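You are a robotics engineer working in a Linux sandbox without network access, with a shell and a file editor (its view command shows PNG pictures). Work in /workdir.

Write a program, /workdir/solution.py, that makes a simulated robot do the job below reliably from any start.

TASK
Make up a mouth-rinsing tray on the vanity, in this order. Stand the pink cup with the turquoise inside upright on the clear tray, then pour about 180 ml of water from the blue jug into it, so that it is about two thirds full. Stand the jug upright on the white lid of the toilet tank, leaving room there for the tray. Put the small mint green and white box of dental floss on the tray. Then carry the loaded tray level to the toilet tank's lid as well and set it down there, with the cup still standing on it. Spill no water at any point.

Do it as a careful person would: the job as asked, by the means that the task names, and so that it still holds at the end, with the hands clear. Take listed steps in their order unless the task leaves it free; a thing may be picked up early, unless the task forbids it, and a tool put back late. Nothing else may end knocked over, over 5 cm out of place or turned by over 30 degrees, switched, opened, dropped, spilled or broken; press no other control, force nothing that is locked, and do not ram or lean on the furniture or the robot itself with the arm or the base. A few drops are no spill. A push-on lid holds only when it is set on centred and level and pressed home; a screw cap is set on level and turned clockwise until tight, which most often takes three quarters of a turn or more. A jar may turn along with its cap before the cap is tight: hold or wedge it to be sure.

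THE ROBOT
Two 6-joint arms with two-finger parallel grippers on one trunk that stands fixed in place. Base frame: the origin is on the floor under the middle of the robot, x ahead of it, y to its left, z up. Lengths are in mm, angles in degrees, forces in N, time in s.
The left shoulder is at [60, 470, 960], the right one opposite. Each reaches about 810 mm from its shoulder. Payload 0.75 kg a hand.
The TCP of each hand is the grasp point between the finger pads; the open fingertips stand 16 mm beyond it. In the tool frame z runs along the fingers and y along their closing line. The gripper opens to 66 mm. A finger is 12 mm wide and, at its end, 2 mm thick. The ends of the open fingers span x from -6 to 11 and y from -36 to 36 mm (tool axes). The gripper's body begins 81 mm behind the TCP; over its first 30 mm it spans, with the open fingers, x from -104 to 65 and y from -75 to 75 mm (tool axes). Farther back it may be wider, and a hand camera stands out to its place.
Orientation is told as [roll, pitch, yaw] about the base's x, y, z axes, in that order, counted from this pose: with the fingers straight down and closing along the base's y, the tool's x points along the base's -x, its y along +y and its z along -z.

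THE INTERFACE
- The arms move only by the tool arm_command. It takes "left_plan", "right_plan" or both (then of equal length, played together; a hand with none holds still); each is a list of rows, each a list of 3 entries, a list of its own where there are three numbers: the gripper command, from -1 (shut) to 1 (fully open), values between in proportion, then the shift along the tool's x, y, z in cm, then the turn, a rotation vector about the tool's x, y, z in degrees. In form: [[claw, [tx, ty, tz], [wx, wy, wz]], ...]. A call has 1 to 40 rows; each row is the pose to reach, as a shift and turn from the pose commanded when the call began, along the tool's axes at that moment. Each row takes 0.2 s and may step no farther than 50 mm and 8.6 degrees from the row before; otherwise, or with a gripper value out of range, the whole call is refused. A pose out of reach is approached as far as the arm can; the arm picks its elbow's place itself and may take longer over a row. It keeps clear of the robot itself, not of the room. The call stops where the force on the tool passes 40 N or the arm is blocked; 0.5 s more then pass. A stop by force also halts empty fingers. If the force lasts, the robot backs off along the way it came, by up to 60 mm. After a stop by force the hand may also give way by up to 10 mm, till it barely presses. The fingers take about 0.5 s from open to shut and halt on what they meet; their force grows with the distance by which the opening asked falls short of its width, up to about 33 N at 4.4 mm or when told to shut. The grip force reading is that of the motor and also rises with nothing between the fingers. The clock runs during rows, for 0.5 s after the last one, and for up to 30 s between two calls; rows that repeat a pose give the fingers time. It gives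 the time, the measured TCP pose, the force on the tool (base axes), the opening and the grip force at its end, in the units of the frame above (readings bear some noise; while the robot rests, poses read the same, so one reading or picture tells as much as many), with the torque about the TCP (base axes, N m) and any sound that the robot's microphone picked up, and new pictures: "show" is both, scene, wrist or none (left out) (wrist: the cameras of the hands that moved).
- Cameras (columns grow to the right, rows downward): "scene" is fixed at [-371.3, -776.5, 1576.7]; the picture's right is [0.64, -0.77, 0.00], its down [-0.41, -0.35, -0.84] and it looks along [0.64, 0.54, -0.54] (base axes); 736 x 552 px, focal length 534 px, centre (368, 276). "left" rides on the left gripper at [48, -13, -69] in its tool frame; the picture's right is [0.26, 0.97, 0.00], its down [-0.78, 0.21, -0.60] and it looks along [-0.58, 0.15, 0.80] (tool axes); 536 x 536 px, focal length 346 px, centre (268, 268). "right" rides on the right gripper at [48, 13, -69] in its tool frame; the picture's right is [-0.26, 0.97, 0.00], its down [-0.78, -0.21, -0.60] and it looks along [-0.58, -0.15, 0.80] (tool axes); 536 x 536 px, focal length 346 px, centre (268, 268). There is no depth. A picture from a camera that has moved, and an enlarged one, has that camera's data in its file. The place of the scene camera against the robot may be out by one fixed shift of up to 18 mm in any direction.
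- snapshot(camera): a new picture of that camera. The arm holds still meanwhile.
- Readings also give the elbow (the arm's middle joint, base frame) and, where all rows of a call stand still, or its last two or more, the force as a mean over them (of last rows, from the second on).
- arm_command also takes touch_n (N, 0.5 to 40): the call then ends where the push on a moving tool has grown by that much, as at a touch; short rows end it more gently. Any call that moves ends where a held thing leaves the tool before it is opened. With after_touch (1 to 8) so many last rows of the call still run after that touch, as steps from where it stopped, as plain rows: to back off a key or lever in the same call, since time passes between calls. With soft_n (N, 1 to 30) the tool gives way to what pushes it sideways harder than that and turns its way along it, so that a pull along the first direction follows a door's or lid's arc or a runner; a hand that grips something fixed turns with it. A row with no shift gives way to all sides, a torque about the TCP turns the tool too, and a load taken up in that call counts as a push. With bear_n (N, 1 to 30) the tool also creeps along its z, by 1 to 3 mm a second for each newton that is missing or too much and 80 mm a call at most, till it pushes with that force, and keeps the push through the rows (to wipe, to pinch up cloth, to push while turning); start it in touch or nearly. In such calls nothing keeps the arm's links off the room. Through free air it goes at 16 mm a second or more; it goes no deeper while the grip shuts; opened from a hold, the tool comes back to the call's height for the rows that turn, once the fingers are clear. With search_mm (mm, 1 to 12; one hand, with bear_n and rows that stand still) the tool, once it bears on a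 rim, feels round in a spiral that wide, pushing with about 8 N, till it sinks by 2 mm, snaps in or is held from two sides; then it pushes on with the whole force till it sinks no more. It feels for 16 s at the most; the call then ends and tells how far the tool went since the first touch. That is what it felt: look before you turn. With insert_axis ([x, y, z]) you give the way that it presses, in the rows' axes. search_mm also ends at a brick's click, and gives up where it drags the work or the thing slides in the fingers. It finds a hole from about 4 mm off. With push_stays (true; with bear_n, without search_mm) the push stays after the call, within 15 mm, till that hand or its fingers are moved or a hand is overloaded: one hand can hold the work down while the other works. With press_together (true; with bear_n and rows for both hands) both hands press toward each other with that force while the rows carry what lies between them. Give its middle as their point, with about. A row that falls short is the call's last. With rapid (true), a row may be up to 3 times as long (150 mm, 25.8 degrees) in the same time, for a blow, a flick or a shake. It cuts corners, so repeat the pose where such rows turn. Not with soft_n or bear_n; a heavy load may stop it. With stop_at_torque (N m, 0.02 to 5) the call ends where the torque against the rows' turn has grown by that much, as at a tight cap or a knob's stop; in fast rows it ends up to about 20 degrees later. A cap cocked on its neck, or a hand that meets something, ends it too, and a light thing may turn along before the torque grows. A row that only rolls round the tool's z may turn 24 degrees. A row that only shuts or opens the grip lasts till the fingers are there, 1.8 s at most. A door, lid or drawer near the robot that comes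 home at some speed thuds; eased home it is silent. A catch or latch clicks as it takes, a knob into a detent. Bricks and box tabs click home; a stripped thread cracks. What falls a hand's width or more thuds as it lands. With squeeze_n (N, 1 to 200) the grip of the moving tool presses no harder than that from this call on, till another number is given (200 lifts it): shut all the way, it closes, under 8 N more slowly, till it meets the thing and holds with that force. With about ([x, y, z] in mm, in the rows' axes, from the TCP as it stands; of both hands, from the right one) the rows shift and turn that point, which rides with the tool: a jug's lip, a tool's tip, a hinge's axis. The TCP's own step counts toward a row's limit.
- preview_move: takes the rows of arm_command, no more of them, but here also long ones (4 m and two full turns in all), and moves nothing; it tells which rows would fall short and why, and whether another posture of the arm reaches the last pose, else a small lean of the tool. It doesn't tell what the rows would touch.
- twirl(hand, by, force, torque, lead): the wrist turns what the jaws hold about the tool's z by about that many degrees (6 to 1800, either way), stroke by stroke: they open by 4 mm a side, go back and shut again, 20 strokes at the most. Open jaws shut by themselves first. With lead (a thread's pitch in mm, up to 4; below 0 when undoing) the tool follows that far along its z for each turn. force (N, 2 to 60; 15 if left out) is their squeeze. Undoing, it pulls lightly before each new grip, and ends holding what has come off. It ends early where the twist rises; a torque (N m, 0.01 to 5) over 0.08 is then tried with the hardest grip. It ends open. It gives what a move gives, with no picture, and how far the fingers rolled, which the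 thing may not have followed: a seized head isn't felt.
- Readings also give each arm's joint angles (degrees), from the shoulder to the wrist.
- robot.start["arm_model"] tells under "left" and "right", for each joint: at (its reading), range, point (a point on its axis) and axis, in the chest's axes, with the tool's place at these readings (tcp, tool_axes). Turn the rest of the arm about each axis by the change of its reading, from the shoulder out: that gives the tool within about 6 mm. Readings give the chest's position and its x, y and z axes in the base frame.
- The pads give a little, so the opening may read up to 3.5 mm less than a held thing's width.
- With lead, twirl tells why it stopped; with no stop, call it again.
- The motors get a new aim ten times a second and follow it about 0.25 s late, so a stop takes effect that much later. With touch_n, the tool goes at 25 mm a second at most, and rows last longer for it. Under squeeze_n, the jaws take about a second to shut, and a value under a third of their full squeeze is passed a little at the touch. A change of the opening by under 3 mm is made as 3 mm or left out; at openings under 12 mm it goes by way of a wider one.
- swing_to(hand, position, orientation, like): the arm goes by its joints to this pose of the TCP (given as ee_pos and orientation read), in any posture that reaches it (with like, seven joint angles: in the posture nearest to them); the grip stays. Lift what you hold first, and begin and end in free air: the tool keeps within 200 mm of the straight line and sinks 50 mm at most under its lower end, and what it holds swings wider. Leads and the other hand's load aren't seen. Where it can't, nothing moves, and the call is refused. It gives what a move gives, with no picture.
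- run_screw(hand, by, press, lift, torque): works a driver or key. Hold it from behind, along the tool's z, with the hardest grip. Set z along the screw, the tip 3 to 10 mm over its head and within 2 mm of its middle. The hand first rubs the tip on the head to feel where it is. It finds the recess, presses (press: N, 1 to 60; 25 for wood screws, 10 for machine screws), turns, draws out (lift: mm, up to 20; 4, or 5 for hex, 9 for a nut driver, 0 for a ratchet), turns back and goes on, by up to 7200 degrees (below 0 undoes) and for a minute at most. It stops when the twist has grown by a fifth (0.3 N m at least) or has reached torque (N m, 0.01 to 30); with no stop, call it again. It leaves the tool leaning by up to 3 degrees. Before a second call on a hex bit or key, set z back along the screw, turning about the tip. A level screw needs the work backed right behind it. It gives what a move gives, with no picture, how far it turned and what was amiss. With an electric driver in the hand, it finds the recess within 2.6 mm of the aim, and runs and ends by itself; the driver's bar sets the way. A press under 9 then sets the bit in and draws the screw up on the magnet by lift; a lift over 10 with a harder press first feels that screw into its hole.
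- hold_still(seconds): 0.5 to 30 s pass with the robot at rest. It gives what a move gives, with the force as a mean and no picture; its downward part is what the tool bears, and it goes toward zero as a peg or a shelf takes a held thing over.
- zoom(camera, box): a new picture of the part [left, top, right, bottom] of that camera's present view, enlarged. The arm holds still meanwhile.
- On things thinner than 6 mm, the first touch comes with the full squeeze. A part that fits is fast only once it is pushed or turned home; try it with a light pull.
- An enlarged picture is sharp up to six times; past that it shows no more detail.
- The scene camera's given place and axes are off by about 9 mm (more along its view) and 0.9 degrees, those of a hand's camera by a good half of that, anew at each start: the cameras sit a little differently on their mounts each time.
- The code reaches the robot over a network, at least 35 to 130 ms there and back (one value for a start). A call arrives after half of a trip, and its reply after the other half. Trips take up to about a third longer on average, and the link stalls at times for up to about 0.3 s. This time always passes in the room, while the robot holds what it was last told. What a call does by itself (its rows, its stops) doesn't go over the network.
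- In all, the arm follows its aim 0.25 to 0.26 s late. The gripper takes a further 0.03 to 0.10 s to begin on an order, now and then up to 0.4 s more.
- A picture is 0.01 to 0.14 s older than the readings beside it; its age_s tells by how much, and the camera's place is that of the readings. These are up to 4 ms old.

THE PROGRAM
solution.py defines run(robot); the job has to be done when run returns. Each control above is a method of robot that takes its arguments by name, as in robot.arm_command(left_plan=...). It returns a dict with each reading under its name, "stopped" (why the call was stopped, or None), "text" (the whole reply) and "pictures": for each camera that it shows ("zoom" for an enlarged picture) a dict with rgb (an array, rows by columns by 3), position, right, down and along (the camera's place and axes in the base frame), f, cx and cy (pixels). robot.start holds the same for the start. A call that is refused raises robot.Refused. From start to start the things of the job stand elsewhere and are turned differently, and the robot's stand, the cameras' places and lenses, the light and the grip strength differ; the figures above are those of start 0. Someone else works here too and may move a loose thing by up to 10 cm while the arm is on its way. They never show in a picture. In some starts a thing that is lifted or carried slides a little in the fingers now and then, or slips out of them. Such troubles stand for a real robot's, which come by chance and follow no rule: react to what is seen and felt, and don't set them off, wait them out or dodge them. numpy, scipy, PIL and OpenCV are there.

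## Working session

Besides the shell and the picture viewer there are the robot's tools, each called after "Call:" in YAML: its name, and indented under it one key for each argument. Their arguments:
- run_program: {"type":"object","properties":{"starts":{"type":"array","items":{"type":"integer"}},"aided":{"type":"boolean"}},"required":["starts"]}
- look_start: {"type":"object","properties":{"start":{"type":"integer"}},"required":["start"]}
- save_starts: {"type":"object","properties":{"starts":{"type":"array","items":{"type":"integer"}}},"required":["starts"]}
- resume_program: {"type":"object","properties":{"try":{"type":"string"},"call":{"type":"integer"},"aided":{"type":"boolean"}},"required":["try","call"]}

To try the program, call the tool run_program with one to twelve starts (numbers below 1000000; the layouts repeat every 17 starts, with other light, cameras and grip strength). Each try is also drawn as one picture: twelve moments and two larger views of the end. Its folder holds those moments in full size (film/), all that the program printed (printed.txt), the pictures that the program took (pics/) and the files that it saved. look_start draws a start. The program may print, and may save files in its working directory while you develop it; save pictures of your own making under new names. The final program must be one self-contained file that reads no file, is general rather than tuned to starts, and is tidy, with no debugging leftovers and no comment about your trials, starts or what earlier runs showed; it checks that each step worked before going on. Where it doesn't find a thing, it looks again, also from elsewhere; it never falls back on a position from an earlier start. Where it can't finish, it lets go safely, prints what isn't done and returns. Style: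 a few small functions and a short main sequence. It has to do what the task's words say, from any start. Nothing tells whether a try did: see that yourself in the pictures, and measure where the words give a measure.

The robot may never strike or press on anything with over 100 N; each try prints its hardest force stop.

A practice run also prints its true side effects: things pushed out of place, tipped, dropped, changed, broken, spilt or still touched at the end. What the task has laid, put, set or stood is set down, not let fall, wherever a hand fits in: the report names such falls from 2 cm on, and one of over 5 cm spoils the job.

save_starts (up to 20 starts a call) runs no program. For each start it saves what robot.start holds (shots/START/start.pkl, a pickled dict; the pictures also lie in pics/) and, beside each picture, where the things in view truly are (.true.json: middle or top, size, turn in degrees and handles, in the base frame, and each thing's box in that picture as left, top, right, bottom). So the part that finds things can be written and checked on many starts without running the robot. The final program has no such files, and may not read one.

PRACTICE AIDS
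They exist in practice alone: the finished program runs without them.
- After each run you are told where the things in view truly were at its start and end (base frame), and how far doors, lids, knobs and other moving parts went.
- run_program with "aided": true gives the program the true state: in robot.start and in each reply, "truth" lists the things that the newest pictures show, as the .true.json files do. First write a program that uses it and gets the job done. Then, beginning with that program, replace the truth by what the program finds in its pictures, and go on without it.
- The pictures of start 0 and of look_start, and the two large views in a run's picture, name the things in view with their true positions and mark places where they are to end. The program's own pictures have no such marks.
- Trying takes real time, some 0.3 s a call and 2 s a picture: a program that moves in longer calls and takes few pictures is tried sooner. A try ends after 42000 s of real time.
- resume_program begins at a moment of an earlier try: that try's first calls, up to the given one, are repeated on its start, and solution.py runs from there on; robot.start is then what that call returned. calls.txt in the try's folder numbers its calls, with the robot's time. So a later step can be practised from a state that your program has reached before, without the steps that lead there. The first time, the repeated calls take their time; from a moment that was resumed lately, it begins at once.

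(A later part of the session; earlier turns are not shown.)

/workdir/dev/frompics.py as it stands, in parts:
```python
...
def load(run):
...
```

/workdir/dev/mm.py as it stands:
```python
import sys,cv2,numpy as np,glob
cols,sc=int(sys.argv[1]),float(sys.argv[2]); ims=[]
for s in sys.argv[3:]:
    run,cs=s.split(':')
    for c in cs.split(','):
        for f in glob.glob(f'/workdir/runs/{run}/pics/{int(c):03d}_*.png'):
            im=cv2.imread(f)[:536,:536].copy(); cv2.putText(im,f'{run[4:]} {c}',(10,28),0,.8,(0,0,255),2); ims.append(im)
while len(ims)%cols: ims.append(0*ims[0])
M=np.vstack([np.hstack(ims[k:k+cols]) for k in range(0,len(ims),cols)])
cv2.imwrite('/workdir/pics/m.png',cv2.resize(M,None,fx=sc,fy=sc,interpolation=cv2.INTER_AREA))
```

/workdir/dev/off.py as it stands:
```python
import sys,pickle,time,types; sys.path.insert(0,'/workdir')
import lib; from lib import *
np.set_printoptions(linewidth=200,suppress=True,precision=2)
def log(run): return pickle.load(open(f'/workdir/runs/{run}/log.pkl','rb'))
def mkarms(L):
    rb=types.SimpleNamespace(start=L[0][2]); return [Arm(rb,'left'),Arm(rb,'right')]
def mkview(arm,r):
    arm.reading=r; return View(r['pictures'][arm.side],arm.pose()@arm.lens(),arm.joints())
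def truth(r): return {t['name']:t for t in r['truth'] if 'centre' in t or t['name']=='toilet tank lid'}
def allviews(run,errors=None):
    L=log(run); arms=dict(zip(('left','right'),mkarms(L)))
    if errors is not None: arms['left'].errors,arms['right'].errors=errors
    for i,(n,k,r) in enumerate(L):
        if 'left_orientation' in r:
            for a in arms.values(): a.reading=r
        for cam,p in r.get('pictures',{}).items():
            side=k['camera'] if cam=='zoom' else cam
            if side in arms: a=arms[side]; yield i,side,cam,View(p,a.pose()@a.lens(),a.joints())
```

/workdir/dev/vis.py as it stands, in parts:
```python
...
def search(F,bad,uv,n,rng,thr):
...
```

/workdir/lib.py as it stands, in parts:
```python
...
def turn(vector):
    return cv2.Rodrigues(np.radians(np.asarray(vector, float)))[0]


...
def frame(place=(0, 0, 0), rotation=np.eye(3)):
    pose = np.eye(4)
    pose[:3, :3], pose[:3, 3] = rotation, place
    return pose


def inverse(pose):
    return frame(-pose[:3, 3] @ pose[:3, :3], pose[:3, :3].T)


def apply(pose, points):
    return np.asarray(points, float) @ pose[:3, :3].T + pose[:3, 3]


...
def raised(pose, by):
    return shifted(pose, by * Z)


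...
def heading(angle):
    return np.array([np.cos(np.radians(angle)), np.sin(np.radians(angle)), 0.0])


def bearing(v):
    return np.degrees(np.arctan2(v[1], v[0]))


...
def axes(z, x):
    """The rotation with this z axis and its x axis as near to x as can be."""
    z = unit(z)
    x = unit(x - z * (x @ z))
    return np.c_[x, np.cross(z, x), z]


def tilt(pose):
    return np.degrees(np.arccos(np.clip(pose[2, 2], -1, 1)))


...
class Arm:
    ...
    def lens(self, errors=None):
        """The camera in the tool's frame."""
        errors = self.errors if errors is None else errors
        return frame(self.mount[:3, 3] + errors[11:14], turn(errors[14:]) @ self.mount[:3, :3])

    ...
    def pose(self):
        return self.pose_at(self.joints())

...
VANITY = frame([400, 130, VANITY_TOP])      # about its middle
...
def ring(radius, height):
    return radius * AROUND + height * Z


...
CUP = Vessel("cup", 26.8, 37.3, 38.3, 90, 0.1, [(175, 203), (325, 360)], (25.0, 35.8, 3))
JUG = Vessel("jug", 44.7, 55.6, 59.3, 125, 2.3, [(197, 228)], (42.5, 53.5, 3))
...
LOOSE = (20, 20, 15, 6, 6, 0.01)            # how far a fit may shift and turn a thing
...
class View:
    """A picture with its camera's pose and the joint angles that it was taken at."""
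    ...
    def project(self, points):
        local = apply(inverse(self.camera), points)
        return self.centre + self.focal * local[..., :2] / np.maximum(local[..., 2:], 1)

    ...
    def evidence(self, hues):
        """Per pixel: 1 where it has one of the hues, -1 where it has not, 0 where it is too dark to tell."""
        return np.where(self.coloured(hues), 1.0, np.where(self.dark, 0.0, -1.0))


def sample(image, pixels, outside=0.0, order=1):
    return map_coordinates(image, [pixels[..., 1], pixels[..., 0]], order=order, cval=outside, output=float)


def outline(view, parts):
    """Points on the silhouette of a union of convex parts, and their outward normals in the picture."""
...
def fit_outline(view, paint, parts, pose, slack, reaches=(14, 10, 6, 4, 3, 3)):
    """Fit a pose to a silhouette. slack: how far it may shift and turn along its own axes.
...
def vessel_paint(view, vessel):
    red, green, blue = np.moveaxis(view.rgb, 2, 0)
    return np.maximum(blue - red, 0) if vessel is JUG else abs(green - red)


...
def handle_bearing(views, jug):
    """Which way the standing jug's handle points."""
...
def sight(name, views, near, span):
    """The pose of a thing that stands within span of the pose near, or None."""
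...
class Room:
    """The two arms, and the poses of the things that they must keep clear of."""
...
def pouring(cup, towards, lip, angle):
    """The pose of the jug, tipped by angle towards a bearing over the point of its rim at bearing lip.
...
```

View /workdir/pics/m.png

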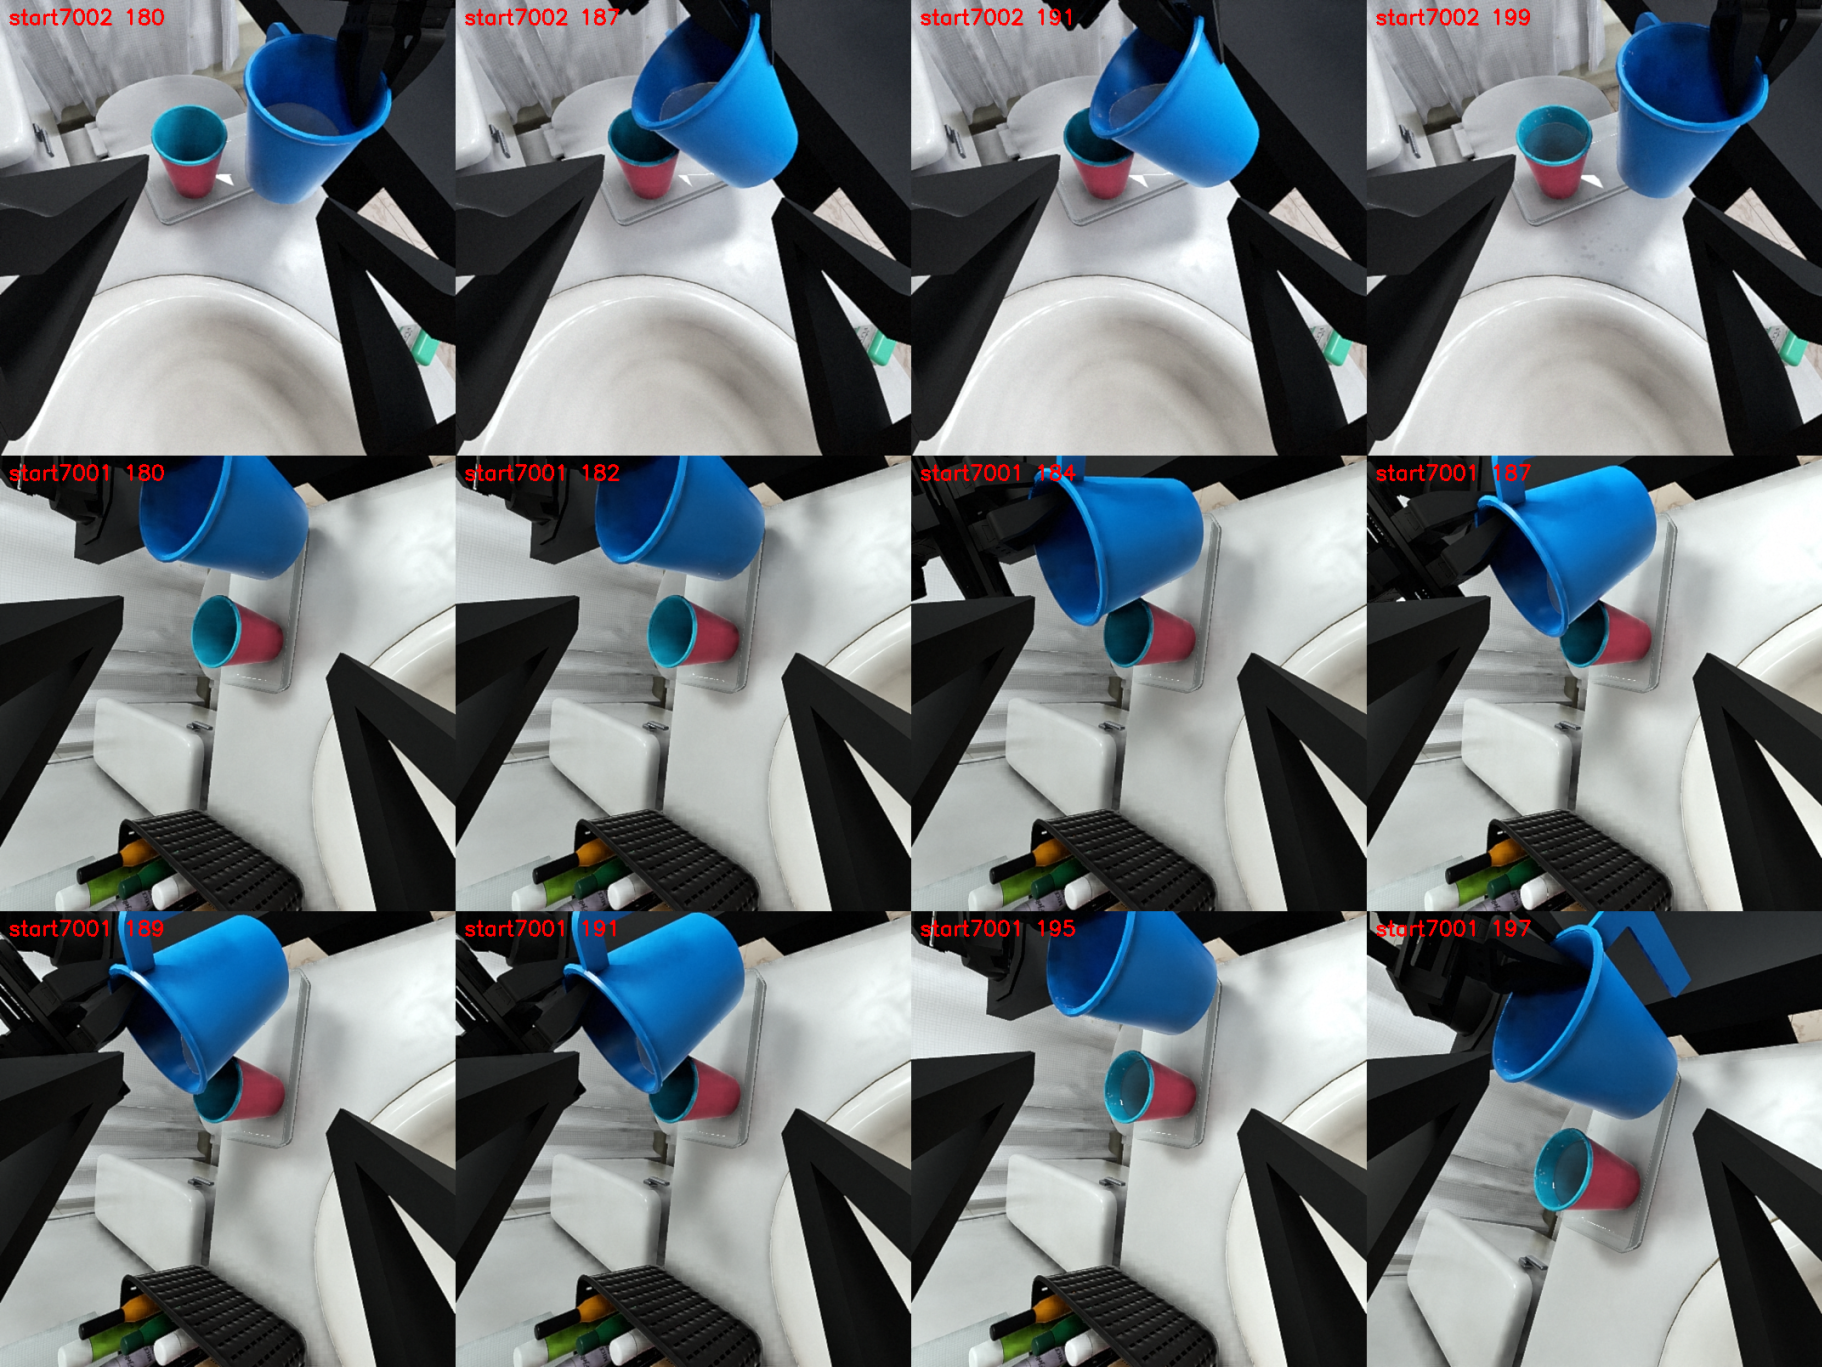

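```bash
cd /workdir/dev && cat > audit2.py <<'P'
from frompics import *
import io,contextlib
np.set_printoptions(precision=1)
DENSE=np.vstack([ring(44.7+10.9*h/121,h) for h in range(0,122,2)]+[ring(59.3,123)])
def gap(j,c):
    L=apply(inverse(j)@c,ring(CUP.rim,90)); return ((np.hypot(L[:,0],L[:,1])-44.7-10.9*L[:,2]/121)[L[:,2]<125]).min()
def jugfit(v,c,tws):
    paint=vessel_paint(v,JUG); ev=v.evidence(JUG.hues); cand=[]
    for tw in tws:
        for a in range(0,62,6):
            p=pouring(c,tw,0,a); pts,nr=outline(v,[apply(p,x) for x in JUG.parts]); px=v.project(pts)
            cand.append((np.minimum(sample(ev,px-8*nr,order=0),-sample(ev,px+8*nr,order=0)).mean(),p))
    fits=[fit_outline(v,paint,JUG.parts,p,LOOSE) for _,p in sorted(cand,key=lambda x:-x[0])[:6]]
    return max(fits,key=lambda f:f[2])
def one(run):
    with contextlib.redirect_stdout(io.StringIO()): room,V=load(run)
    N=sorted(V); out=[run]; G=[[N[0]]]
    for a,b in zip(N,N[1:]):
        if np.linalg.norm(V[a].camera[:3,3]-V[b].camera[:3,3])<6: G[-1].append(b)
        else: G.append([b])
    for g in G:
        if len(g)<5: continue
        c=sight('cup',[V[g[0]]],raised(VANITY,4),370); tw=bearing(jugfit(V[g[5]],c,range(0,360,15))[0][:,2]); out.append(f' cup {c[:2,3]} towards {tw:.0f}')
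        for n in g:
            c1=sight('cup',[V[n]],c,30); j,_,s=jugfit(V[n],c,[tw]); j=frame(j[:3,3],axes(j[:3,2],heading(tw)))
            want=pouring(c,tw,0,tilt(j)); lip=(apply(j,[JUG.top,0,125])-apply(want,[JUG.top,0,125]))@turn(tw*Z)
            out.append(f"  {n} cup shift {None if c1 is None else ((c1-c)[:3,3]@turn(tw*Z))[:2]} tilt {tilt(j):.0f} lip err {lip} gap {gap(j,c):.1f} plan gap {gap(want,c):.1f} share {s:.2f} hb {handle_bearing([V[n]],j) if tilt(j)<5 else ''}")
    return '\n'.join(out)
if __name__=='__main__':
    from multiprocessing import Pool
    for r in Pool(2).imap(one,sys.argv[1:]): print(r)
P
time python3 audit2.py $(ls ../runs | grep -E '^03[89]'); python3 mm.py 4 0.85 039_start7006:137,143,145,147,149,151,153,163
```

```text
038_start7001
 cup [367.2  32.8] towards -15
  180 cup shift [ 0. -0.] tilt 2 lip err [-5.9  2.3 -5.7] gap 23.6 plan gap 20.6 share 0.99 hb -76.0
  182 cup shift [-0.  -0.1] tilt 1 lip err [-2.8  0.4 -7.6] gap 22.3 plan gap 20.9 share 1.00 hb -84.0
  184 cup shift [-0.  0.] tilt 28 lip err [ 4.7 -3.3 -6.6] gap 0.9 plan gap 8.4 share 0.91 hb 
  187 cup shift [0.3 0.2] tilt 40 lip err [ 1.6  0.1 -3.8] gap 1.0 plan gap 4.8 share 0.88 hb 
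  189 cup shift [0.3 0.1] tilt 46 lip err [ 2.2 -0.6 -4. ] gap 0.3 plan gap 4.8 share 0.93 hb 
  191 cup shift [0.2 0.1] tilt 47 lip err [ 1.5 -0.1 -2.8] gap 1.6 plan gap 4.8 share 0.89 hb 
  195 cup shift [0.3 0.1] tilt 1 lip err [-3.6 -0.6 -1.8] gap 22.5 plan gap 20.8 share 1.00 hb -74.0
038_start7002
 cup [421.4  30.1] towards -30
  180 cup shift [-0.  0.] tilt 1 lip err [-1.1  3.5 -9.6] gap 20.0 plan gap 20.9 share 0.93 hb -98.0
  182 cup shift [-0.2  0.1] tilt 1 lip err [-2.4  3.  -9.7] gap 20.9 plan gap 20.8 share 0.94 hb -98.0
  185 cup shift [-0.3  0.3] tilt 26 lip err [ 6.1 -0.3 -6.2] gap 1.4 plan gap 9.8 share 0.91 hb 
  187 cup shift [-0.2  0.2] tilt 41 lip err [ 1.6  0.5 -1.5] gap 2.7 plan gap 4.8 share 0.96 hb 
  189 cup shift [-0.1  0.2] tilt 47 lip err [ 0.4  0.2 -3.8] gap 1.6 plan gap 4.8 share 0.94 hb 
  191 cup shift [-0.1  0. ] tilt 47 lip err [ 1.   0.9 -3.1] gap 1.7 plan gap 4.8 share 0.97 hb 
  199 cup shift [ 2.4 -0. ] tilt 1 lip err [-3.4 -1.7 -2.1] gap 24.1 plan gap 20.9 share 0.96 hb -94.0
038_start7003
 cup [371.   30.8] towards 135
  150 cup shift [-0.  0.] tilt 1 lip err [-3.   3.3 -9.4] gap 21.8 plan gap 20.9 share 0.93 hb 176.0
  152 cup shift [-0.   0.1] tilt 1 lip err [-4.4  1.3 -8.6] gap 23.2 plan gap 20.9 share 0.95 hb 176.0
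  154 cup shift [-0.3  0.3] tilt 25 lip err [ 7.8 -3.8 -1.4] gap 2.9 plan gap 10.2 share 0.93 hb 
  156 cup shift [-0.4  0.4] tilt 37 lip err [ 2.6 -1.7 -1.8] gap 1.7 plan gap 4.8 share 0.97 hb 
  158 cup shift [-0.3  0.2] tilt 46 lip err [-1.7 -0.6 -3. ] gap 3.5 plan gap 4.8 share 0.89 hb 
  160 cup shift [-0.5  0.4] tilt 46 lip err [-1.2 -0.8 -2.4] gap 3.7 plan gap 4.8 share 0.94 hb 
  170 cup shift [-0.4  0.1] tilt 1 lip err [ -7.2   2.  -13.3] gap 26.7 plan gap 20.9 share 0.96 hb 172.0
038_start7004
 cup [369.3 -16. ] towards -15
  139 cup shift [ 0. -0.] tilt 0 lip err [-1.3  3.  -3.5] gap 21.7 plan gap 21.0 share 0.99 hb -96.0
  141 cup shift [-0.   0.1] tilt 0 lip err [-2.2  1.8 -7. ] gap 22.4 plan gap 20.9 share 0.99 hb -94.0
  143 cup shift [-0.1  0.4] tilt 28 lip err [ 3.9 -2.9 -6.8] gap 1.8 plan gap 8.7 share 0.90 hb 
  146 cup shift [-0.   0.1] tilt 40 lip err [ 2.4  0.5 -2.9] gap 1.1 plan gap 4.8 share 0.96 hb 
  148 cup shift [-0.1  0.2] tilt 46 lip err [ 1.4 -1.8 -4. ] gap 0.8 plan gap 4.8 share 0.97 hb 
  150 cup shift [-0.   0.3] tilt 46 lip err [ 1.3 -1.7 -3.8] gap 1.1 plan gap 4.8 share 0.98 hb 
  154 cup shift [-0.2  0.5] tilt 2 lip err [-5.1 -0.6 -1.8] gap 23.4 plan gap 20.5 share 0.98 hb -94.0
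039_start7005
 cup [369.  -26.7] towards 105
  284 cup shift [ 0. -0.] tilt 1 lip err [-1.8  2.4 -5.5] gap 22.0 plan gap 20.9 share 0.96 hb 166.0
  286 cup shift [0.3 0.3] tilt 0 lip err [ 0.9  3.9 -6.1] gap 19.1 plan gap 21.0 share 0.92 hb 168.0
  288 cup shift [0.1 0.4] tilt 28 lip err [ 1.4  0.2 -7.8] gap 2.9 plan gap 8.4 share 0.96 hb 
  290 cup shift [0.1 0.2] tilt 40 lip err [-0.4  0.1 -4.8] gap 1.7 plan gap 4.8 share 0.84 hb 
  292 cup shift [0.1 0.2] tilt 46 lip err [-1.2 -1.  -5.1] gap 1.5 plan gap 4.8 share 0.91 hb 
  294 cup shift [0.1 0.2] tilt 47 lip err [-0.7 -0.5 -4.9] gap 1.5 plan gap 4.8 share 0.91 hb 
  299 cup shift [ 0.3 -0. ] tilt 1 lip err [-4.2  0.1 -5.9] gap 24.1 plan gap 20.8 share 0.95 hb 164.0
039_start7006
 cup [324.9 -34.5] towards -61
  143 cup shift [ 0. -0.] tilt 1 lip err [ -2.9  -0.2 -15.4] gap 20.4 plan gap 20.7 share 0.95 hb 58.0
  145 cup shift [-0.1 -0.2] tilt 1 lip err [ -3.   -0.8 -15.3] gap 20.5 plan gap 20.8 share 0.95 hb 58.0
  147 cup shift [0.4 0. ] tilt 28 lip err [1.6 0.9 1. ] gap 7.9 plan gap 8.6 share 0.87 hb 
  149 cup shift [0.1 0. ] tilt 41 lip err [ 2.1  1.1 -2.1] gap 1.9 plan gap 4.8 share 0.97 hb 
  151 cup shift [ 0.2 -0.2] tilt 47 lip err [ 1.   0.7 -1.3] gap 3.1 plan gap 4.8 share 0.94 hb 
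  153 cup shift [0.2 0.2] tilt 47 lip err [ 1.4  0.1 -1.6] gap 2.7 plan gap 4.8 share 0.97 hb 
  163 cup shift [16.6  0.7] tilt 1 lip err [  2.4  -5.9 -13.9] gap 15.7 plan gap 20.8 share 0.95 hb 60.0
039_start7007
 cup [331.4 -39.2] towards -180
  149 cup shift [ 0. -0.] tilt 1 lip err [ -2.3   4.3 -11.6] gap 21.8 plan gap 20.9 share 0.95 hb -134.0
  151 cup shift [0.  0.1] tilt 0 lip err [ -1.2   2.4 -11.5] gap 21.1 plan gap 20.9 share 0.96 hb -132.0
  153 cup shift [0.6 0.2] tilt 28 lip err [ 6.5  1.  -8.9] gap -1.6 plan gap 8.8 share 0.91 hb 
  155 cup shift [0.7 0. ] tilt 40 lip err [ 2.3  2.3 -2.9] gap 1.2 plan gap 4.8 share 0.92 hb 
  157 cup shift [0.2 0.2] tilt 46 lip err [-0.4 -0.9  1.8] gap 6.4 plan gap 4.8 share 0.95 hb 
  159 cup shift [0.3 0.2] tilt 47 lip err [-0.1  1.5 -0.8] gap 4.2 plan gap 4.8 share 0.94 hb 
  169 cup shift [ 0.7 -0.1] tilt 1 lip err [-7.   7.6 -4.9] gap 27.4 plan gap 20.9 share 0.96 hb -136.0
  171 cup shift [0.2 1. ] tilt 1 lip err [-8.2  7.5 -4.6] gap 28.4 plan gap 20.8 share 0.97 hb -136.0
039_start7008
 cup [368.3  30. ] towards -16
  148 cup shift [-0. -0.] tilt 2 lip err [ -4.4  -1.5 -11.4] gap 22.0 plan gap 20.7 share 1.00 hb -88.0
  150 cup shift [ 0.1 -0. ] tilt 1 lip err [ -3.4  -1.6 -11.5] gap 21.5 plan gap 20.8 share 1.00 hb -88.0
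  152 cup shift [-0.1  0.1] tilt 27 lip err [ 5.5 -2.1 -7.5] gap 0.3 plan gap 8.9 share 0.83 hb 
  154 cup shift [-0.1 -0.3] tilt 40 lip err [ 1.3 -2.5 -3.4] gap 1.5 plan gap 4.8 share 0.93 hb 
  156 cup shift [-0.1 -0.3] tilt 45 lip err [ 2.8 -1.4 -2.6] gap 1.0 plan gap 4.8 share 0.95 hb 
  158 cup shift [ 0.  -0.4] tilt 45 lip err [ 1.7 -2.8 -2.8] gap 1.5 plan gap 4.8 share 0.94 hb 
  163 cup shift [ 0.1 -0.2] tilt 1 lip err [-3.3 -4.   2.7] gap 21.9 plan gap 20.9 share 0.99 hb -94.0
039_start7009
 cup [364.8 -18.6] towards 164
  140 cup shift [ 0. -0.] tilt 1 lip err [ -2.3   1.5 -12.7] gap 21.7 plan gap 20.9 share 0.97 hb -136.0
  142 cup shift [ 0. -0.] tilt 1 lip err [ -1.7   1.3 -12.8] gap 21.1 plan gap 20.9 share 0.96 hb -136.0
  144 cup shift [-0.   0.1] tilt 27 lip err [ 4.   0.6 -8.9] gap 0.7 plan gap 8.9 share 0.97 hb 
  146 cup shift [-0. -0.] tilt 40 lip err [-0.3  0.7 -2.2] gap 3.5 plan gap 4.8 share 0.91 hb 
  148 cup shift [-0.1 -0. ] tilt 47 lip err [-2.2 -0.6  3.3] gap 8.8 plan gap 4.8 share 0.96 hb 
  150 cup shift [-0.2 -0.1] tilt 47 lip err [-2.4  0.4 -2. ] gap 4.7 plan gap 4.8 share 0.97 hb 
  160 cup shift [ 0.1 -0.2] tilt 1 lip err [-5.8  2.  -3.3] gap 26.0 plan gap 20.8 share 0.96 hb -136.0
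039_start7010
 cup [372.6 -14.4] towards 120
  141 cup shift [ 0. -0.] tilt 1 lip err [ -3.4   3.5 -11.2] gap 22.9 plan gap 20.8 share 0.98 hb -172.0
  143 cup shift [-0. -0.] tilt 1 lip err [ -1.7   5.2 -11.6] gap 20.9 plan gap 20.7 share 0.92 hb -170.0
  145 cup shift [-0.2  0.3] tilt 28 lip err [ 3.8 -0.8 -5.3] gap 2.6 plan gap 8.6 share 0.96 hb 
  147 cup shift [-0.1 -0. ] tilt 40 lip err [ 0.1 -0.9 -4.5] gap 1.5 plan gap 4.8 share 0.92 hb 
  149 cup shift [-0.1  0.1] tilt 47 lip err [-0.8  0.7 -2.6] gap 3.2 plan gap 4.8 share 0.94 hb 
  151 cup shift [-0.1  0. ] tilt 47 lip err [-1.1  0.7 -3. ] gap 3.1 plan gap 4.8 share 0.93 hb 
  156 cup shift [ 0.  -0.1] tilt 1 lip err [-6.2  1.8 -2.6] gap 26.6 plan gap 20.8 share 0.97 hb -174.0
real	1m0.371s
user	1m57.338s
sys	0m1.216s
```

View /workdir/pics/m.png

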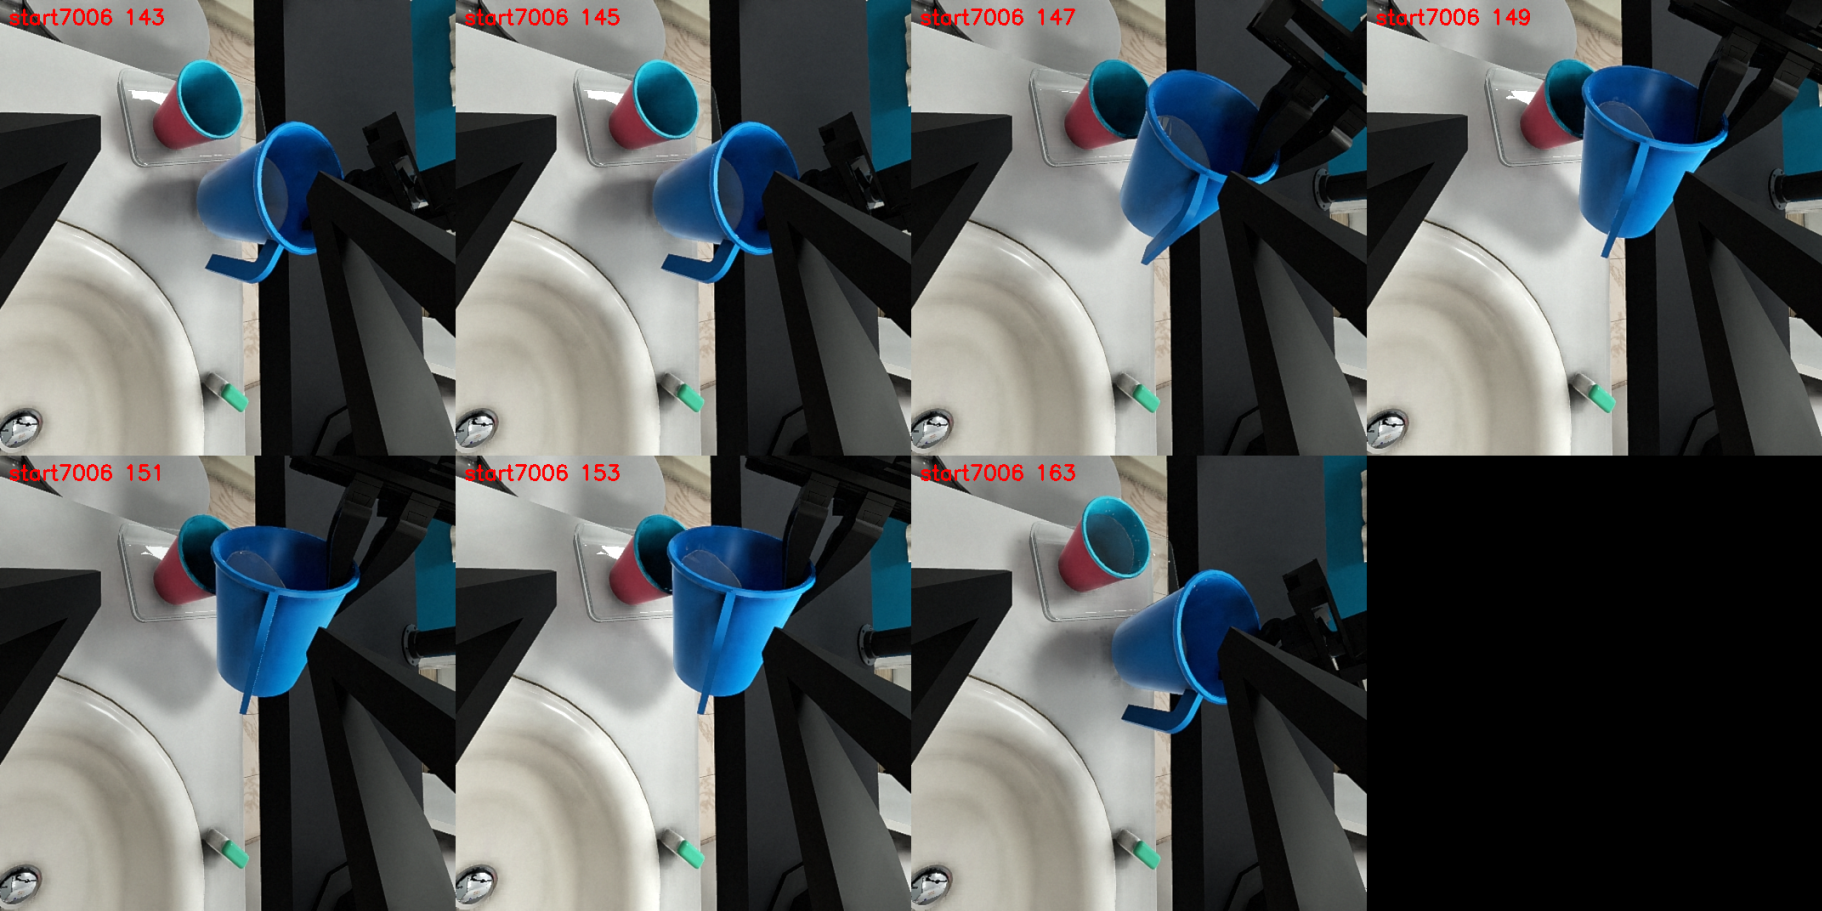

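```bash
cd /workdir && cat src/g_pour.py; for d in runs/036_*; do echo $d; grep -E "pour" $d/notes.txt | tail -3 | cut -c1-220; done
```

```text
# ---------------------------------------------------------------- pouring

DOSE = 180.0        # ml
HEAD = 6.2          # how far the jug is tipped beyond brimming while the water runs


def pouring(cup, towards, lip, angle):
    """The pose of the jug, tipped by angle towards a bearing over the point of its rim at bearing lip.

    As it tips, the lip comes over the cup's middle, as low as the jug's wall allows.
    """
    ahead, slope = np.interp(angle, (0, 20, 35), (-52, -20, 5)), np.radians(np.clip(85 - angle, 8, 50))
    height = (CUP.rim + 5) * np.tan(slope) + 5 / np.cos(slope) + np.interp(angle, (0, 35), (26, 0))
    place = cup[:3, 3] + ahead * heading(towards) + (CUP.height + height) * Z
    return frame(place, turn(towards * Z) @ turn(angle * Y)) @ frame([-JUG.top, 0, -JUG.height]) @ spun(-lip)


def pour_ways(room):
    """Routes of the jug to the cup and through the pour, with the hand across from the lip and the handle aside."""
    steepest = brim_angle(room.water["jug"] + room.water["cup"] - DOSE) + HEAD + 2
    tips = [np.array([pouring(room.at["cup"], towards, 0, angle) for angle in (0, 20, 40, 58, steepest)])
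            for towards in range(-180, 180, 15)]

    def ways(start, grip):
        for lip in bearing(grip[:3, 3]) + np.array([160, 180, 200]):
            if abs(wrapped(lip)) > 45:
                for poses, rise in itertools.product(tips @ spun(-lip), (60, 140)):
                    yield [upright(start, VANITY_TOP + rise), upright(poses[0], VANITY_TOP + rise), *poses]
    return ways


def watch_pour(room, towards, lip):
    """Bring the left camera to where it sees jug and cup, out of the pour's way, and find the cup from there."""
    left, right, cup = room.left, room.right, room.at["cup"]
    jugs = [pouring(cup, towards, lip, angle) for angle in (0, 20, 45, 60, 80)]
    room.reserved = np.vstack([arm_points(right, jug @ right.hold.grip) for jug in jugs]
                              + [apply(jug, JUG_LOAD.points) for jug in jugs])
    points = np.vstack([apply(cup, CUP.points), apply(jugs[2], JUG.points)])
    sides = towards + np.array([-90, -75, -60, -45, 45, 60, 75, 90])
    views = survey(left, room, points, 1, (42, 50), (270, 320), sides)
    room.reserved = np.zeros((0, 3))
    seen = sight("cup", views, cup, 20)
    if seen is None or apart(seen, cup) > 15:
        raise Trouble("the cup is not where it was seen")
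    room.note("cup", seen)


def pour(room, towards, lip):
    """Pour what the cup lacks in one brisk go: a weak stream would cling to the jug and run down its wall."""
    def jug(angle):
        return pouring(room.at["cup"], towards, lip, angle)

    def tip(*angles):
        carry(right, *map(jug, angles), step=12)

    right, lack = room.right, DOSE - room.water["cup"]
    first, last = brim_angle(room.water["jug"]), brim_angle(room.water["jug"] - lack) + HEAD
    angles = np.unique([0, 10, 20, *(first - np.array([24, 18, 12, 6]))])
    try:
        for stage in (angles[:1], angles[1:-3], angles[-3:-1], angles[-1:], angles[-1:]):
            tip(*stage)
            view = room.left.look()
            if not (refit(right, view, JUG) and is_there("cup", view, room.at["cup"])):
                raise Trouble("the jug's lip is not to be seen over the cup")
        tip(angles[-1])
        right.settle(1.0)
        print('pour', room.water, first, last)
        rows = [first, first + 7, *np.linspace(first + 9, last, round(lack / 17)), *np.arange(last - 8, first - 14, -8)]
        room.water["cup"] = None
        right.follow([right.joints_for(jug(angle) @ right.hold.grip) for angle in rows])
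    finally:
        if holds(right):
            tip(*angles[angles < tilt(carried_pose(right)) + 1][::-1])
runs/036_start1121
[124 400s] pour {'cup': 0.0, 'jug': np.float64(358.80404989516137)} 52.35079514954451 70.57191934949967
runs/036_start1129
[124 362s] pour {'cup': 0.0, 'jug': np.float64(355.25239539602296)} 52.5751281752695 70.84109898112862
runs/036_start1133
[125 381s] pour {'cup': 0.0, 'jug': np.float64(357.0273804002233)} 52.463098071717916 70.70632969311895
runs/036_start1135
[127 385s] pour {'cup': 0.0, 'jug': np.float64(360.582404682983)} 52.238191627500484 70.43786261122929
runs/036_start1143
[122 380s] pour {'cup': 0.0, 'jug': np.float64(358.80404989516137)} 52.35079514954451 70.57191934949967
runs/036_start1156
[153 478s] pour {'cup': 0.0, 'jug': np.float64(355.25239539602296)} 52.5751281752695 70.84109898112862
runs/036_start1166
[152 480s] pour {'cup': 0.0, 'jug': np.float64(358.80404989516137)} 52.35079514954451 70.57191934949967
runs/036_start1174
runs/036_start1185
[162 489s] pour {'cup': 0.0, 'jug': np.float64(355.25239539602296)} 52.5751281752695 70.84109898112862
runs/036_start1188
[159 465s] pour {'cup': 0.0, 'jug': np.float64(353.47909408041386)} 52.68690945620247 70.97623264267106
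```

```bash
cd /workdir && python3 - <<'P'
import glob,cv2,numpy as np
ims=[]
for d in sorted(glob.glob('runs/03[89]*')):
    f=sorted(glob.glob(d+'/pics/*left.png'))[-1]; im=cv2.imread(f)
    im=np.clip((im.astype(float)-110)*2,0,255).astype(np.uint8)
    cv2.putText(im,d[-4:],(10,28),0,.8,(0,0,255),2); ims.append(im)
while len(ims)%4: ims.append(0*ims[0])
cv2.imwrite('pics/m.png',cv2.resize(np.vstack([np.hstack(ims[k:k+4]) for k in range(0,12,4)]),None,fx=.9,fy=.9,interpolation=cv2.INTER_AREA))
P
```

```text
(no output)
```

View /workdir/pics/m.png

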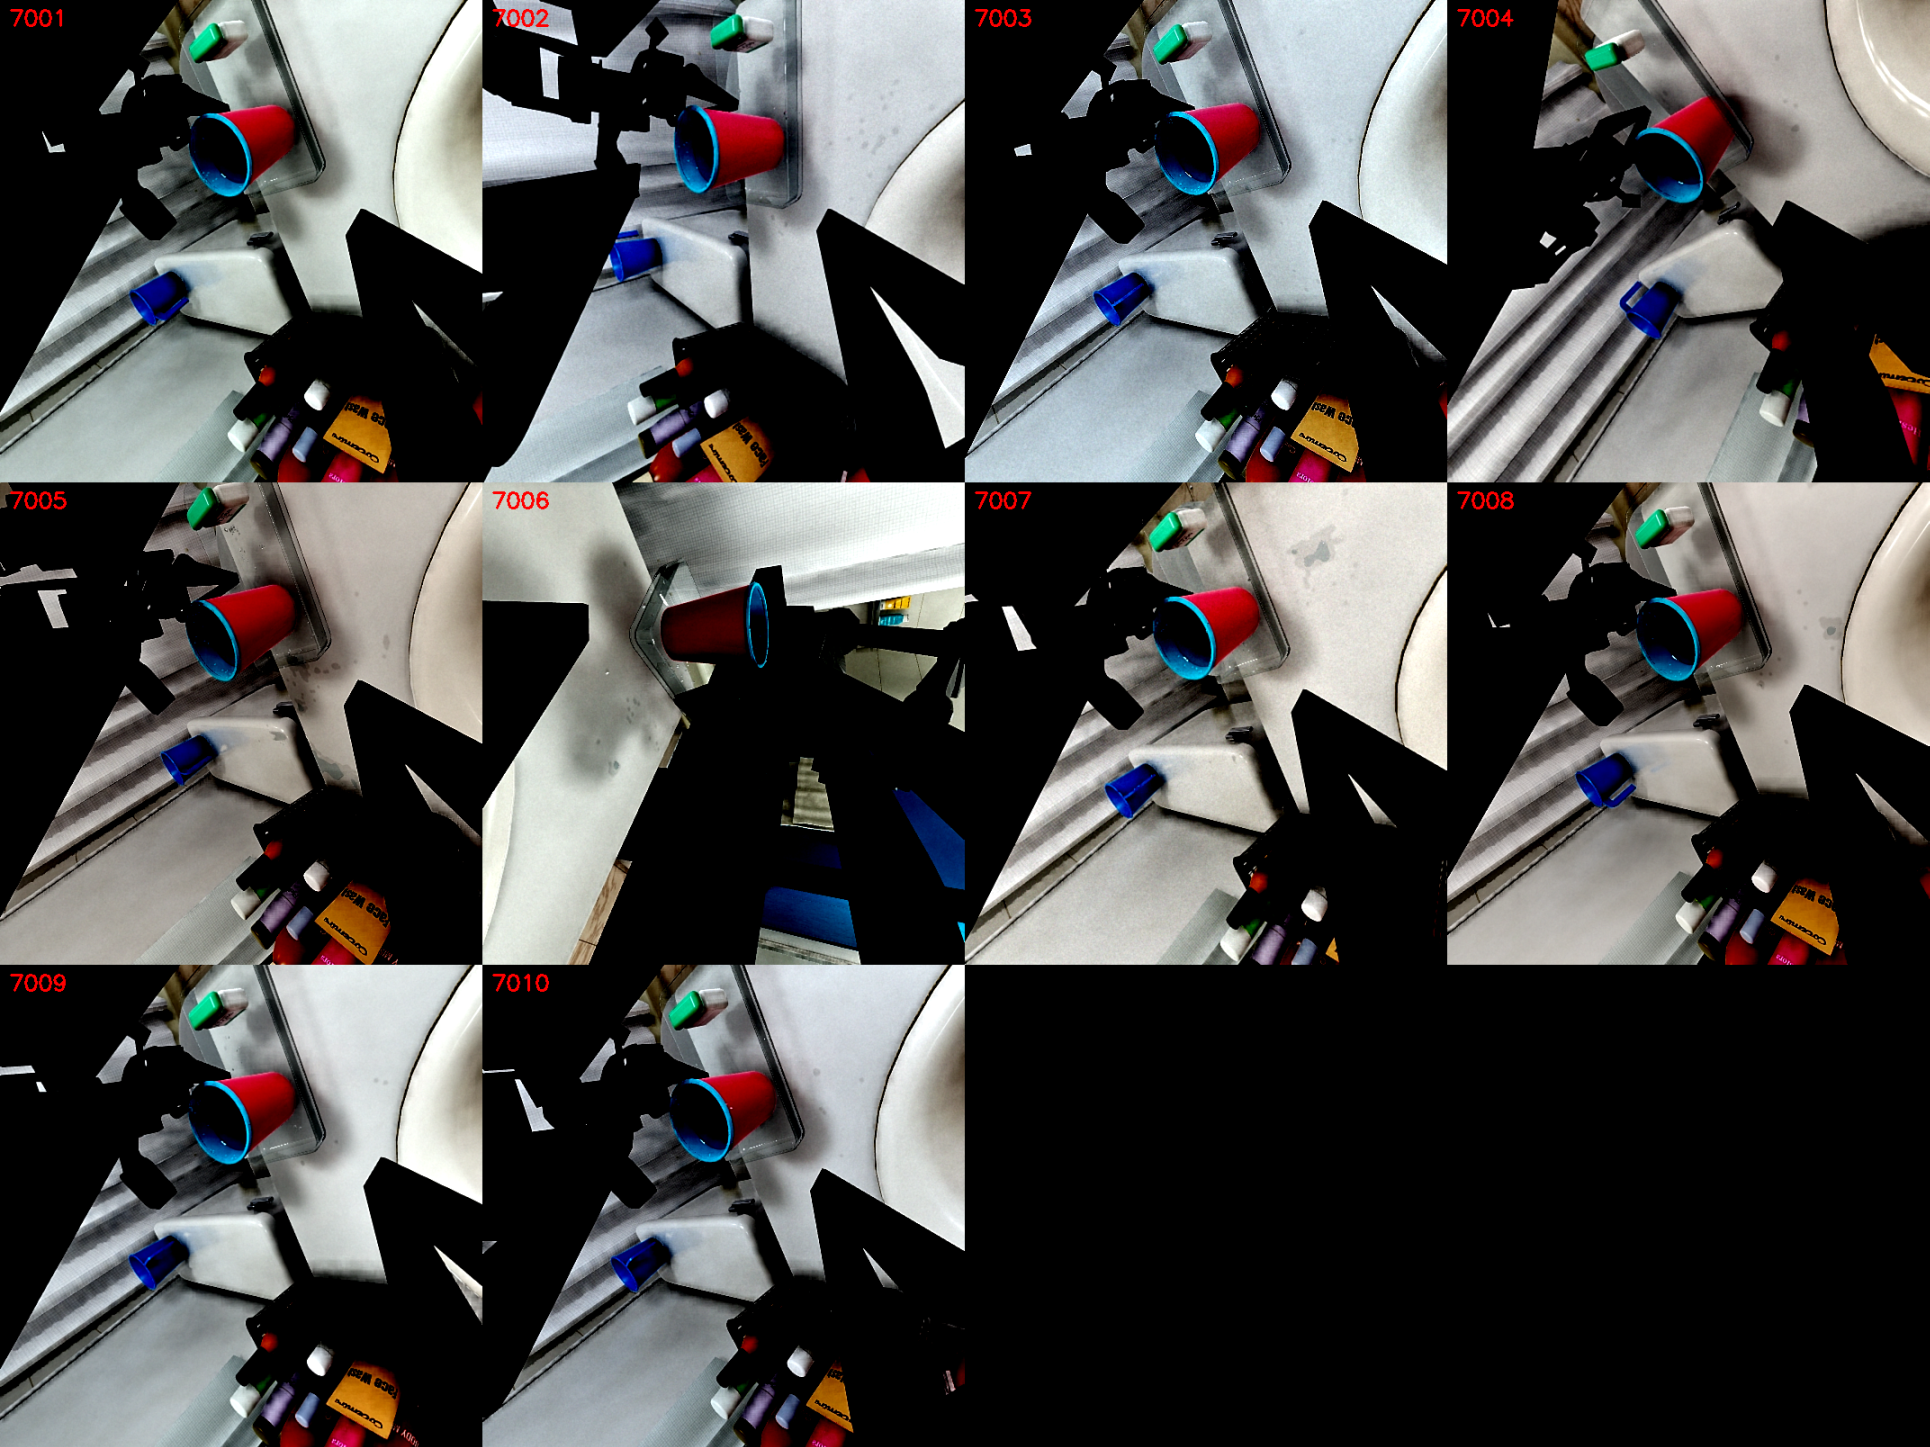

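```bash
cd /workdir/dev && cat > t_back.py <<'P'
from off import *
import re,glob
np.set_printoptions(precision=1)
num=lambda s:np.array(re.findall(r'-?\d+\.\d*',s),float)
from audit2 import gap,jugfit
for d in sorted(glob.glob('/workdir/runs/036*')):
    N=open(d+'/notes.txt').read().splitlines(); L=pickle.load(open(d+'/log.pkl','rb')); E=pickle.load(open(d+'/extra.pkl','rb')).get('errors')
    room=Room(types.SimpleNamespace(start=L[0][2])); room.left.errors,room.right.errors=E
    for i,l in enumerate(N):
        if m:=re.search(r'note cup \[(.*)\] (-?\d+)',l): c=frame(num(m[1]))
        if ' pour {' in l:
            k=int(l[1:].split()[0]); s=max(j for j in range(k) if L[j][0]=='snapshot')
            for a in(room.left,room.right): a.reading=L[s-1][2]
            v=View(L[s][2]['pictures']['left'],room.left.pose()@room.left.lens()); j=jugfit(v,c,range(0,360,15))[0]; tw=bearing(j[:,2]); j=frame(j[:3,3],axes(j[:3,2],heading(tw))); g=inverse(j)@room.right.pose()
            out=[]
            for n in (k,k+1,k+2):
                room.right.reading=L[n][2]; J=room.right.pose()@inverse(g); want=pouring(c,tw,0,tilt(J))
                out.append(f"tilt {tilt(J):.0f} err {(apply(J,[JUG.top,0,125])-apply(want,[JUG.top,0,125]))@turn(tw*Z)} gap {gap(J,c):.1f}")
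            s2=min(j for j in range(k,len(L)) if L[j][0]=='snapshot'); v2=View(L[s2][2]['pictures']['left'],v.camera); c2=sight('cup',[v2],c,30)
            print(d[-4:],f'tw {tw:.0f}',' | '.join(out),'shift',((c2-c)[:3,3]@turn(tw*Z))[:2])
P
python3 t_back.py
```

```text
1121 tw 120 tilt 47 err [-2.3 -0.5  1.4] gap 7.4 | tilt 40 err [-2.4 -0.9  0.8] gap 7.1 | tilt 1 err [-3.3 -0.8 -2.4] gap 23.8 shift [0.7 0.2]
1129 tw 120 tilt 47 err [-2.9  0.   0.1] gap 6.7 | tilt 39 err [-2.7 -1.6  4.8] gap 10.2 | tilt 1 err [-4.4  0.7  1.9] gap 25.3 shift [ 0.4 -0.2]
1133 tw 135 tilt 47 err [-1.9  0.4  0.2] gap 6.2 | tilt 40 err [-3.5 -1.1  3.8] gap 10.0 | tilt 1 err [-4.1  1.2 -1.5] gap 24.6 shift [0.7 0.2]
1135 tw 120 tilt 46 err [-2.2  0.7  0.8] gap 6.8 | tilt 39 err [-3.6 -0.5  5.6] gap 11.4 | tilt 1 err [-5.4  1.6  0.7] gap 26.3 shift [ 0.5 -0.1]
1143 tw -15 tilt 46 err [-0.3 -0.2 -0.1] gap 4.9 | tilt 38 err [-2.1  1.7  8.9] gap 12.5 | tilt 0 err [-4.   0.3  7.3] gap 25.0 shift [0.5 0.3]
1156 tw -15 tilt 46 err [ 0.2 -2.   1.3] gap 5.8 | tilt 39 err [-1.8  0.7  6.1] gap 10.4 | tilt 0 err [-3.9 -1.4  1.9] gap 25.0 shift [ 0.  -0.3]
1166 tw -15 tilt 46 err [ 1.7 -2.  -0. ] gap 3.8 | tilt 39 err [-0.2  2.2  5.7] gap 8.9 | tilt 0 err [-2.8 -0.6  2.9] gap 24.0 shift [-0.8  0.7]
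1185 tw -30 tilt 46 err [ 0.3 -1.3  2.1] gap 6.3 | tilt 40 err [-0.8 -1.1  1.3] gap 6.4 | tilt 0 err [-2.1 -2.1  3.3] gap 23.3 shift [0.4 0.3]
1188 tw -30 tilt 47 err [ 1.2 -1.8 -3. ] gap 1.8 | tilt 39 err [-0.4  1.8  3.6] gap 7.7 | tilt 1 err [-3.6  0.7  3.4] gap 24.9 shift [2.2 0.6]
```

```bash
cd /workdir && grep -n "def is_there" -A12 src/d_find.py; grep -n "def comfort" -A12 src/f_grip.py; python3 dev/t_there.py
```

```text
145:def is_there(name, view, pose):
146-    """Whether a view from close by has a thing's colour inside its outline at a pose, and not outside."""
147-    parts, hues = ([FLOSS_LID], MINT) if name == "floss" else (VESSELS[name].parts, VESSELS[name].hues)
148-    points, normals = outline(view, [apply(pose, part) for part in parts])
149-    margins = 7 * view.focal * normals / apply(inverse(view.camera), points)[:, 2:].clip(50)
150-    evidence = np.where(view.coloured(np.add(hues, (-12, 12))), 1.0, -1.0 * (view.hsv[..., 2] > 120))
151-    inner, outer = (sample(evidence, view.project(points) + k * margins, order=0) for k in (-1, 1))
152-    print('there', name, round(np.minimum(inner, -outer.clip(-1, 0.4)).mean(), 2))
153-    return np.minimum(inner, -outer.clip(-1, 0.4)).mean() > 0.01
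154-
155-
156-# ---------------------------------------------------------------- measuring water
157-
80:def comfort(arm, room, load, grip, route):
81-    """The least that is to spare with the load along a route: degrees of a joint, or mm from other things."""
82-    hands, carried = route @ grip, (load.name, *load.along)
83-    if abs(np.diff(arm.joints_for(hands), axis=0)).max() > 180:
84-        return -np.inf
85-    return min(arm.leeway(hands).min(),
86-               room.clearance(np.vstack([hand_points(pose, load.opening / 2) for pose in hands]), carried),
87-               room.clearance(np.vstack([apply(p, load.points) for p in route if tilt(p) < 5]), (*carried, "tank")),
88-               room.clearance(np.vstack([apply(p, load.points) for p in route]), (*carried, "tank", "cup")))
89-
90-
91-def in_steps(poses):
92-    return np.array([poses[0]] + [p for a, b in zip(poses, poses[1:]) for p in line(a, b, 25, 8)])
1121 c 0.62/-0.05,-0.10,0.00  j 0.33/-0.14,-0.11,-0.06  c 0.51/0.03,0.10,-0.09  f 0.93/-0.41,0.00,0.00  c 0.22/0.09,0.03,0.00
1129 c 0.68/-0.05,-0.12,0.00  j 0.25/-0.09,-0.10,-0.07  c 0.46/-0.01,0.06,-0.13  f 0.94/-0.41,0.00,0.00  c 0.21/0.05,0.00,0.00
1133 c 0.78/-0.19,-0.23,0.00  j 0.29/-0.13,-0.10,-0.10  c 0.75/-0.13,-0.42,-0.18  f 0.69/-0.49,0.00,0.00  c 0.23/0.08,0.01,0.00
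1135 c 0.59/0.06,-0.02,0.00  j 0.33/-0.09,-0.12,-0.10  c 0.63/-0.18,-0.39,-0.46  f 0.96/-0.26,-0.27,0.00  c 0.24/0.07,0.01,0.00
1143 c 0.80/-0.06,-0.20,0.00  j 0.24/0.12,-0.03,-0.00  c 0.51/-0.31,-0.34,-0.22  f 0.78/-0.35,0.00,0.00  c 0.23/0.10,0.04,0.00
1156 c 0.51/0.05,-0.01,0.00  j 0.24/0.05,-0.01,-0.00  c 0.37/-0.29,-0.37,-0.21  f 0.93/-0.14,0.00,0.00  c 0.20/0.05,0.00,0.00
1166 c 0.70/0.07,0.00,0.00  j 0.24/0.02,-0.04,-0.00  c 0.55/-0.30,-0.41,-0.24  f 0.99/-0.43,0.00,0.00  c 0.22/0.07,0.01,0.00
1174 c 0.62/-0.24,-0.16,0.00  j 0.09/0.01,-0.00,0.00
1185 c 0.51/-0.19,-0.07,0.00  j 0.29/0.04,-0.12,-0.10  j 0.12/-0.07,-0.05,-0.00  c 0.35/-0.10,-0.11,-0.05
1188 c 0.65/-0.25,-0.21,-0.05  j 0.44/-0.10,-0.12,-0.12  j 0.21/-0.04,-0.03,-0.00  c 0.38/-0.08,-0.17,-0.13  f 0.99/-0.37,0.00,0.00  c 0.21/0.06,0.00,0.00
```

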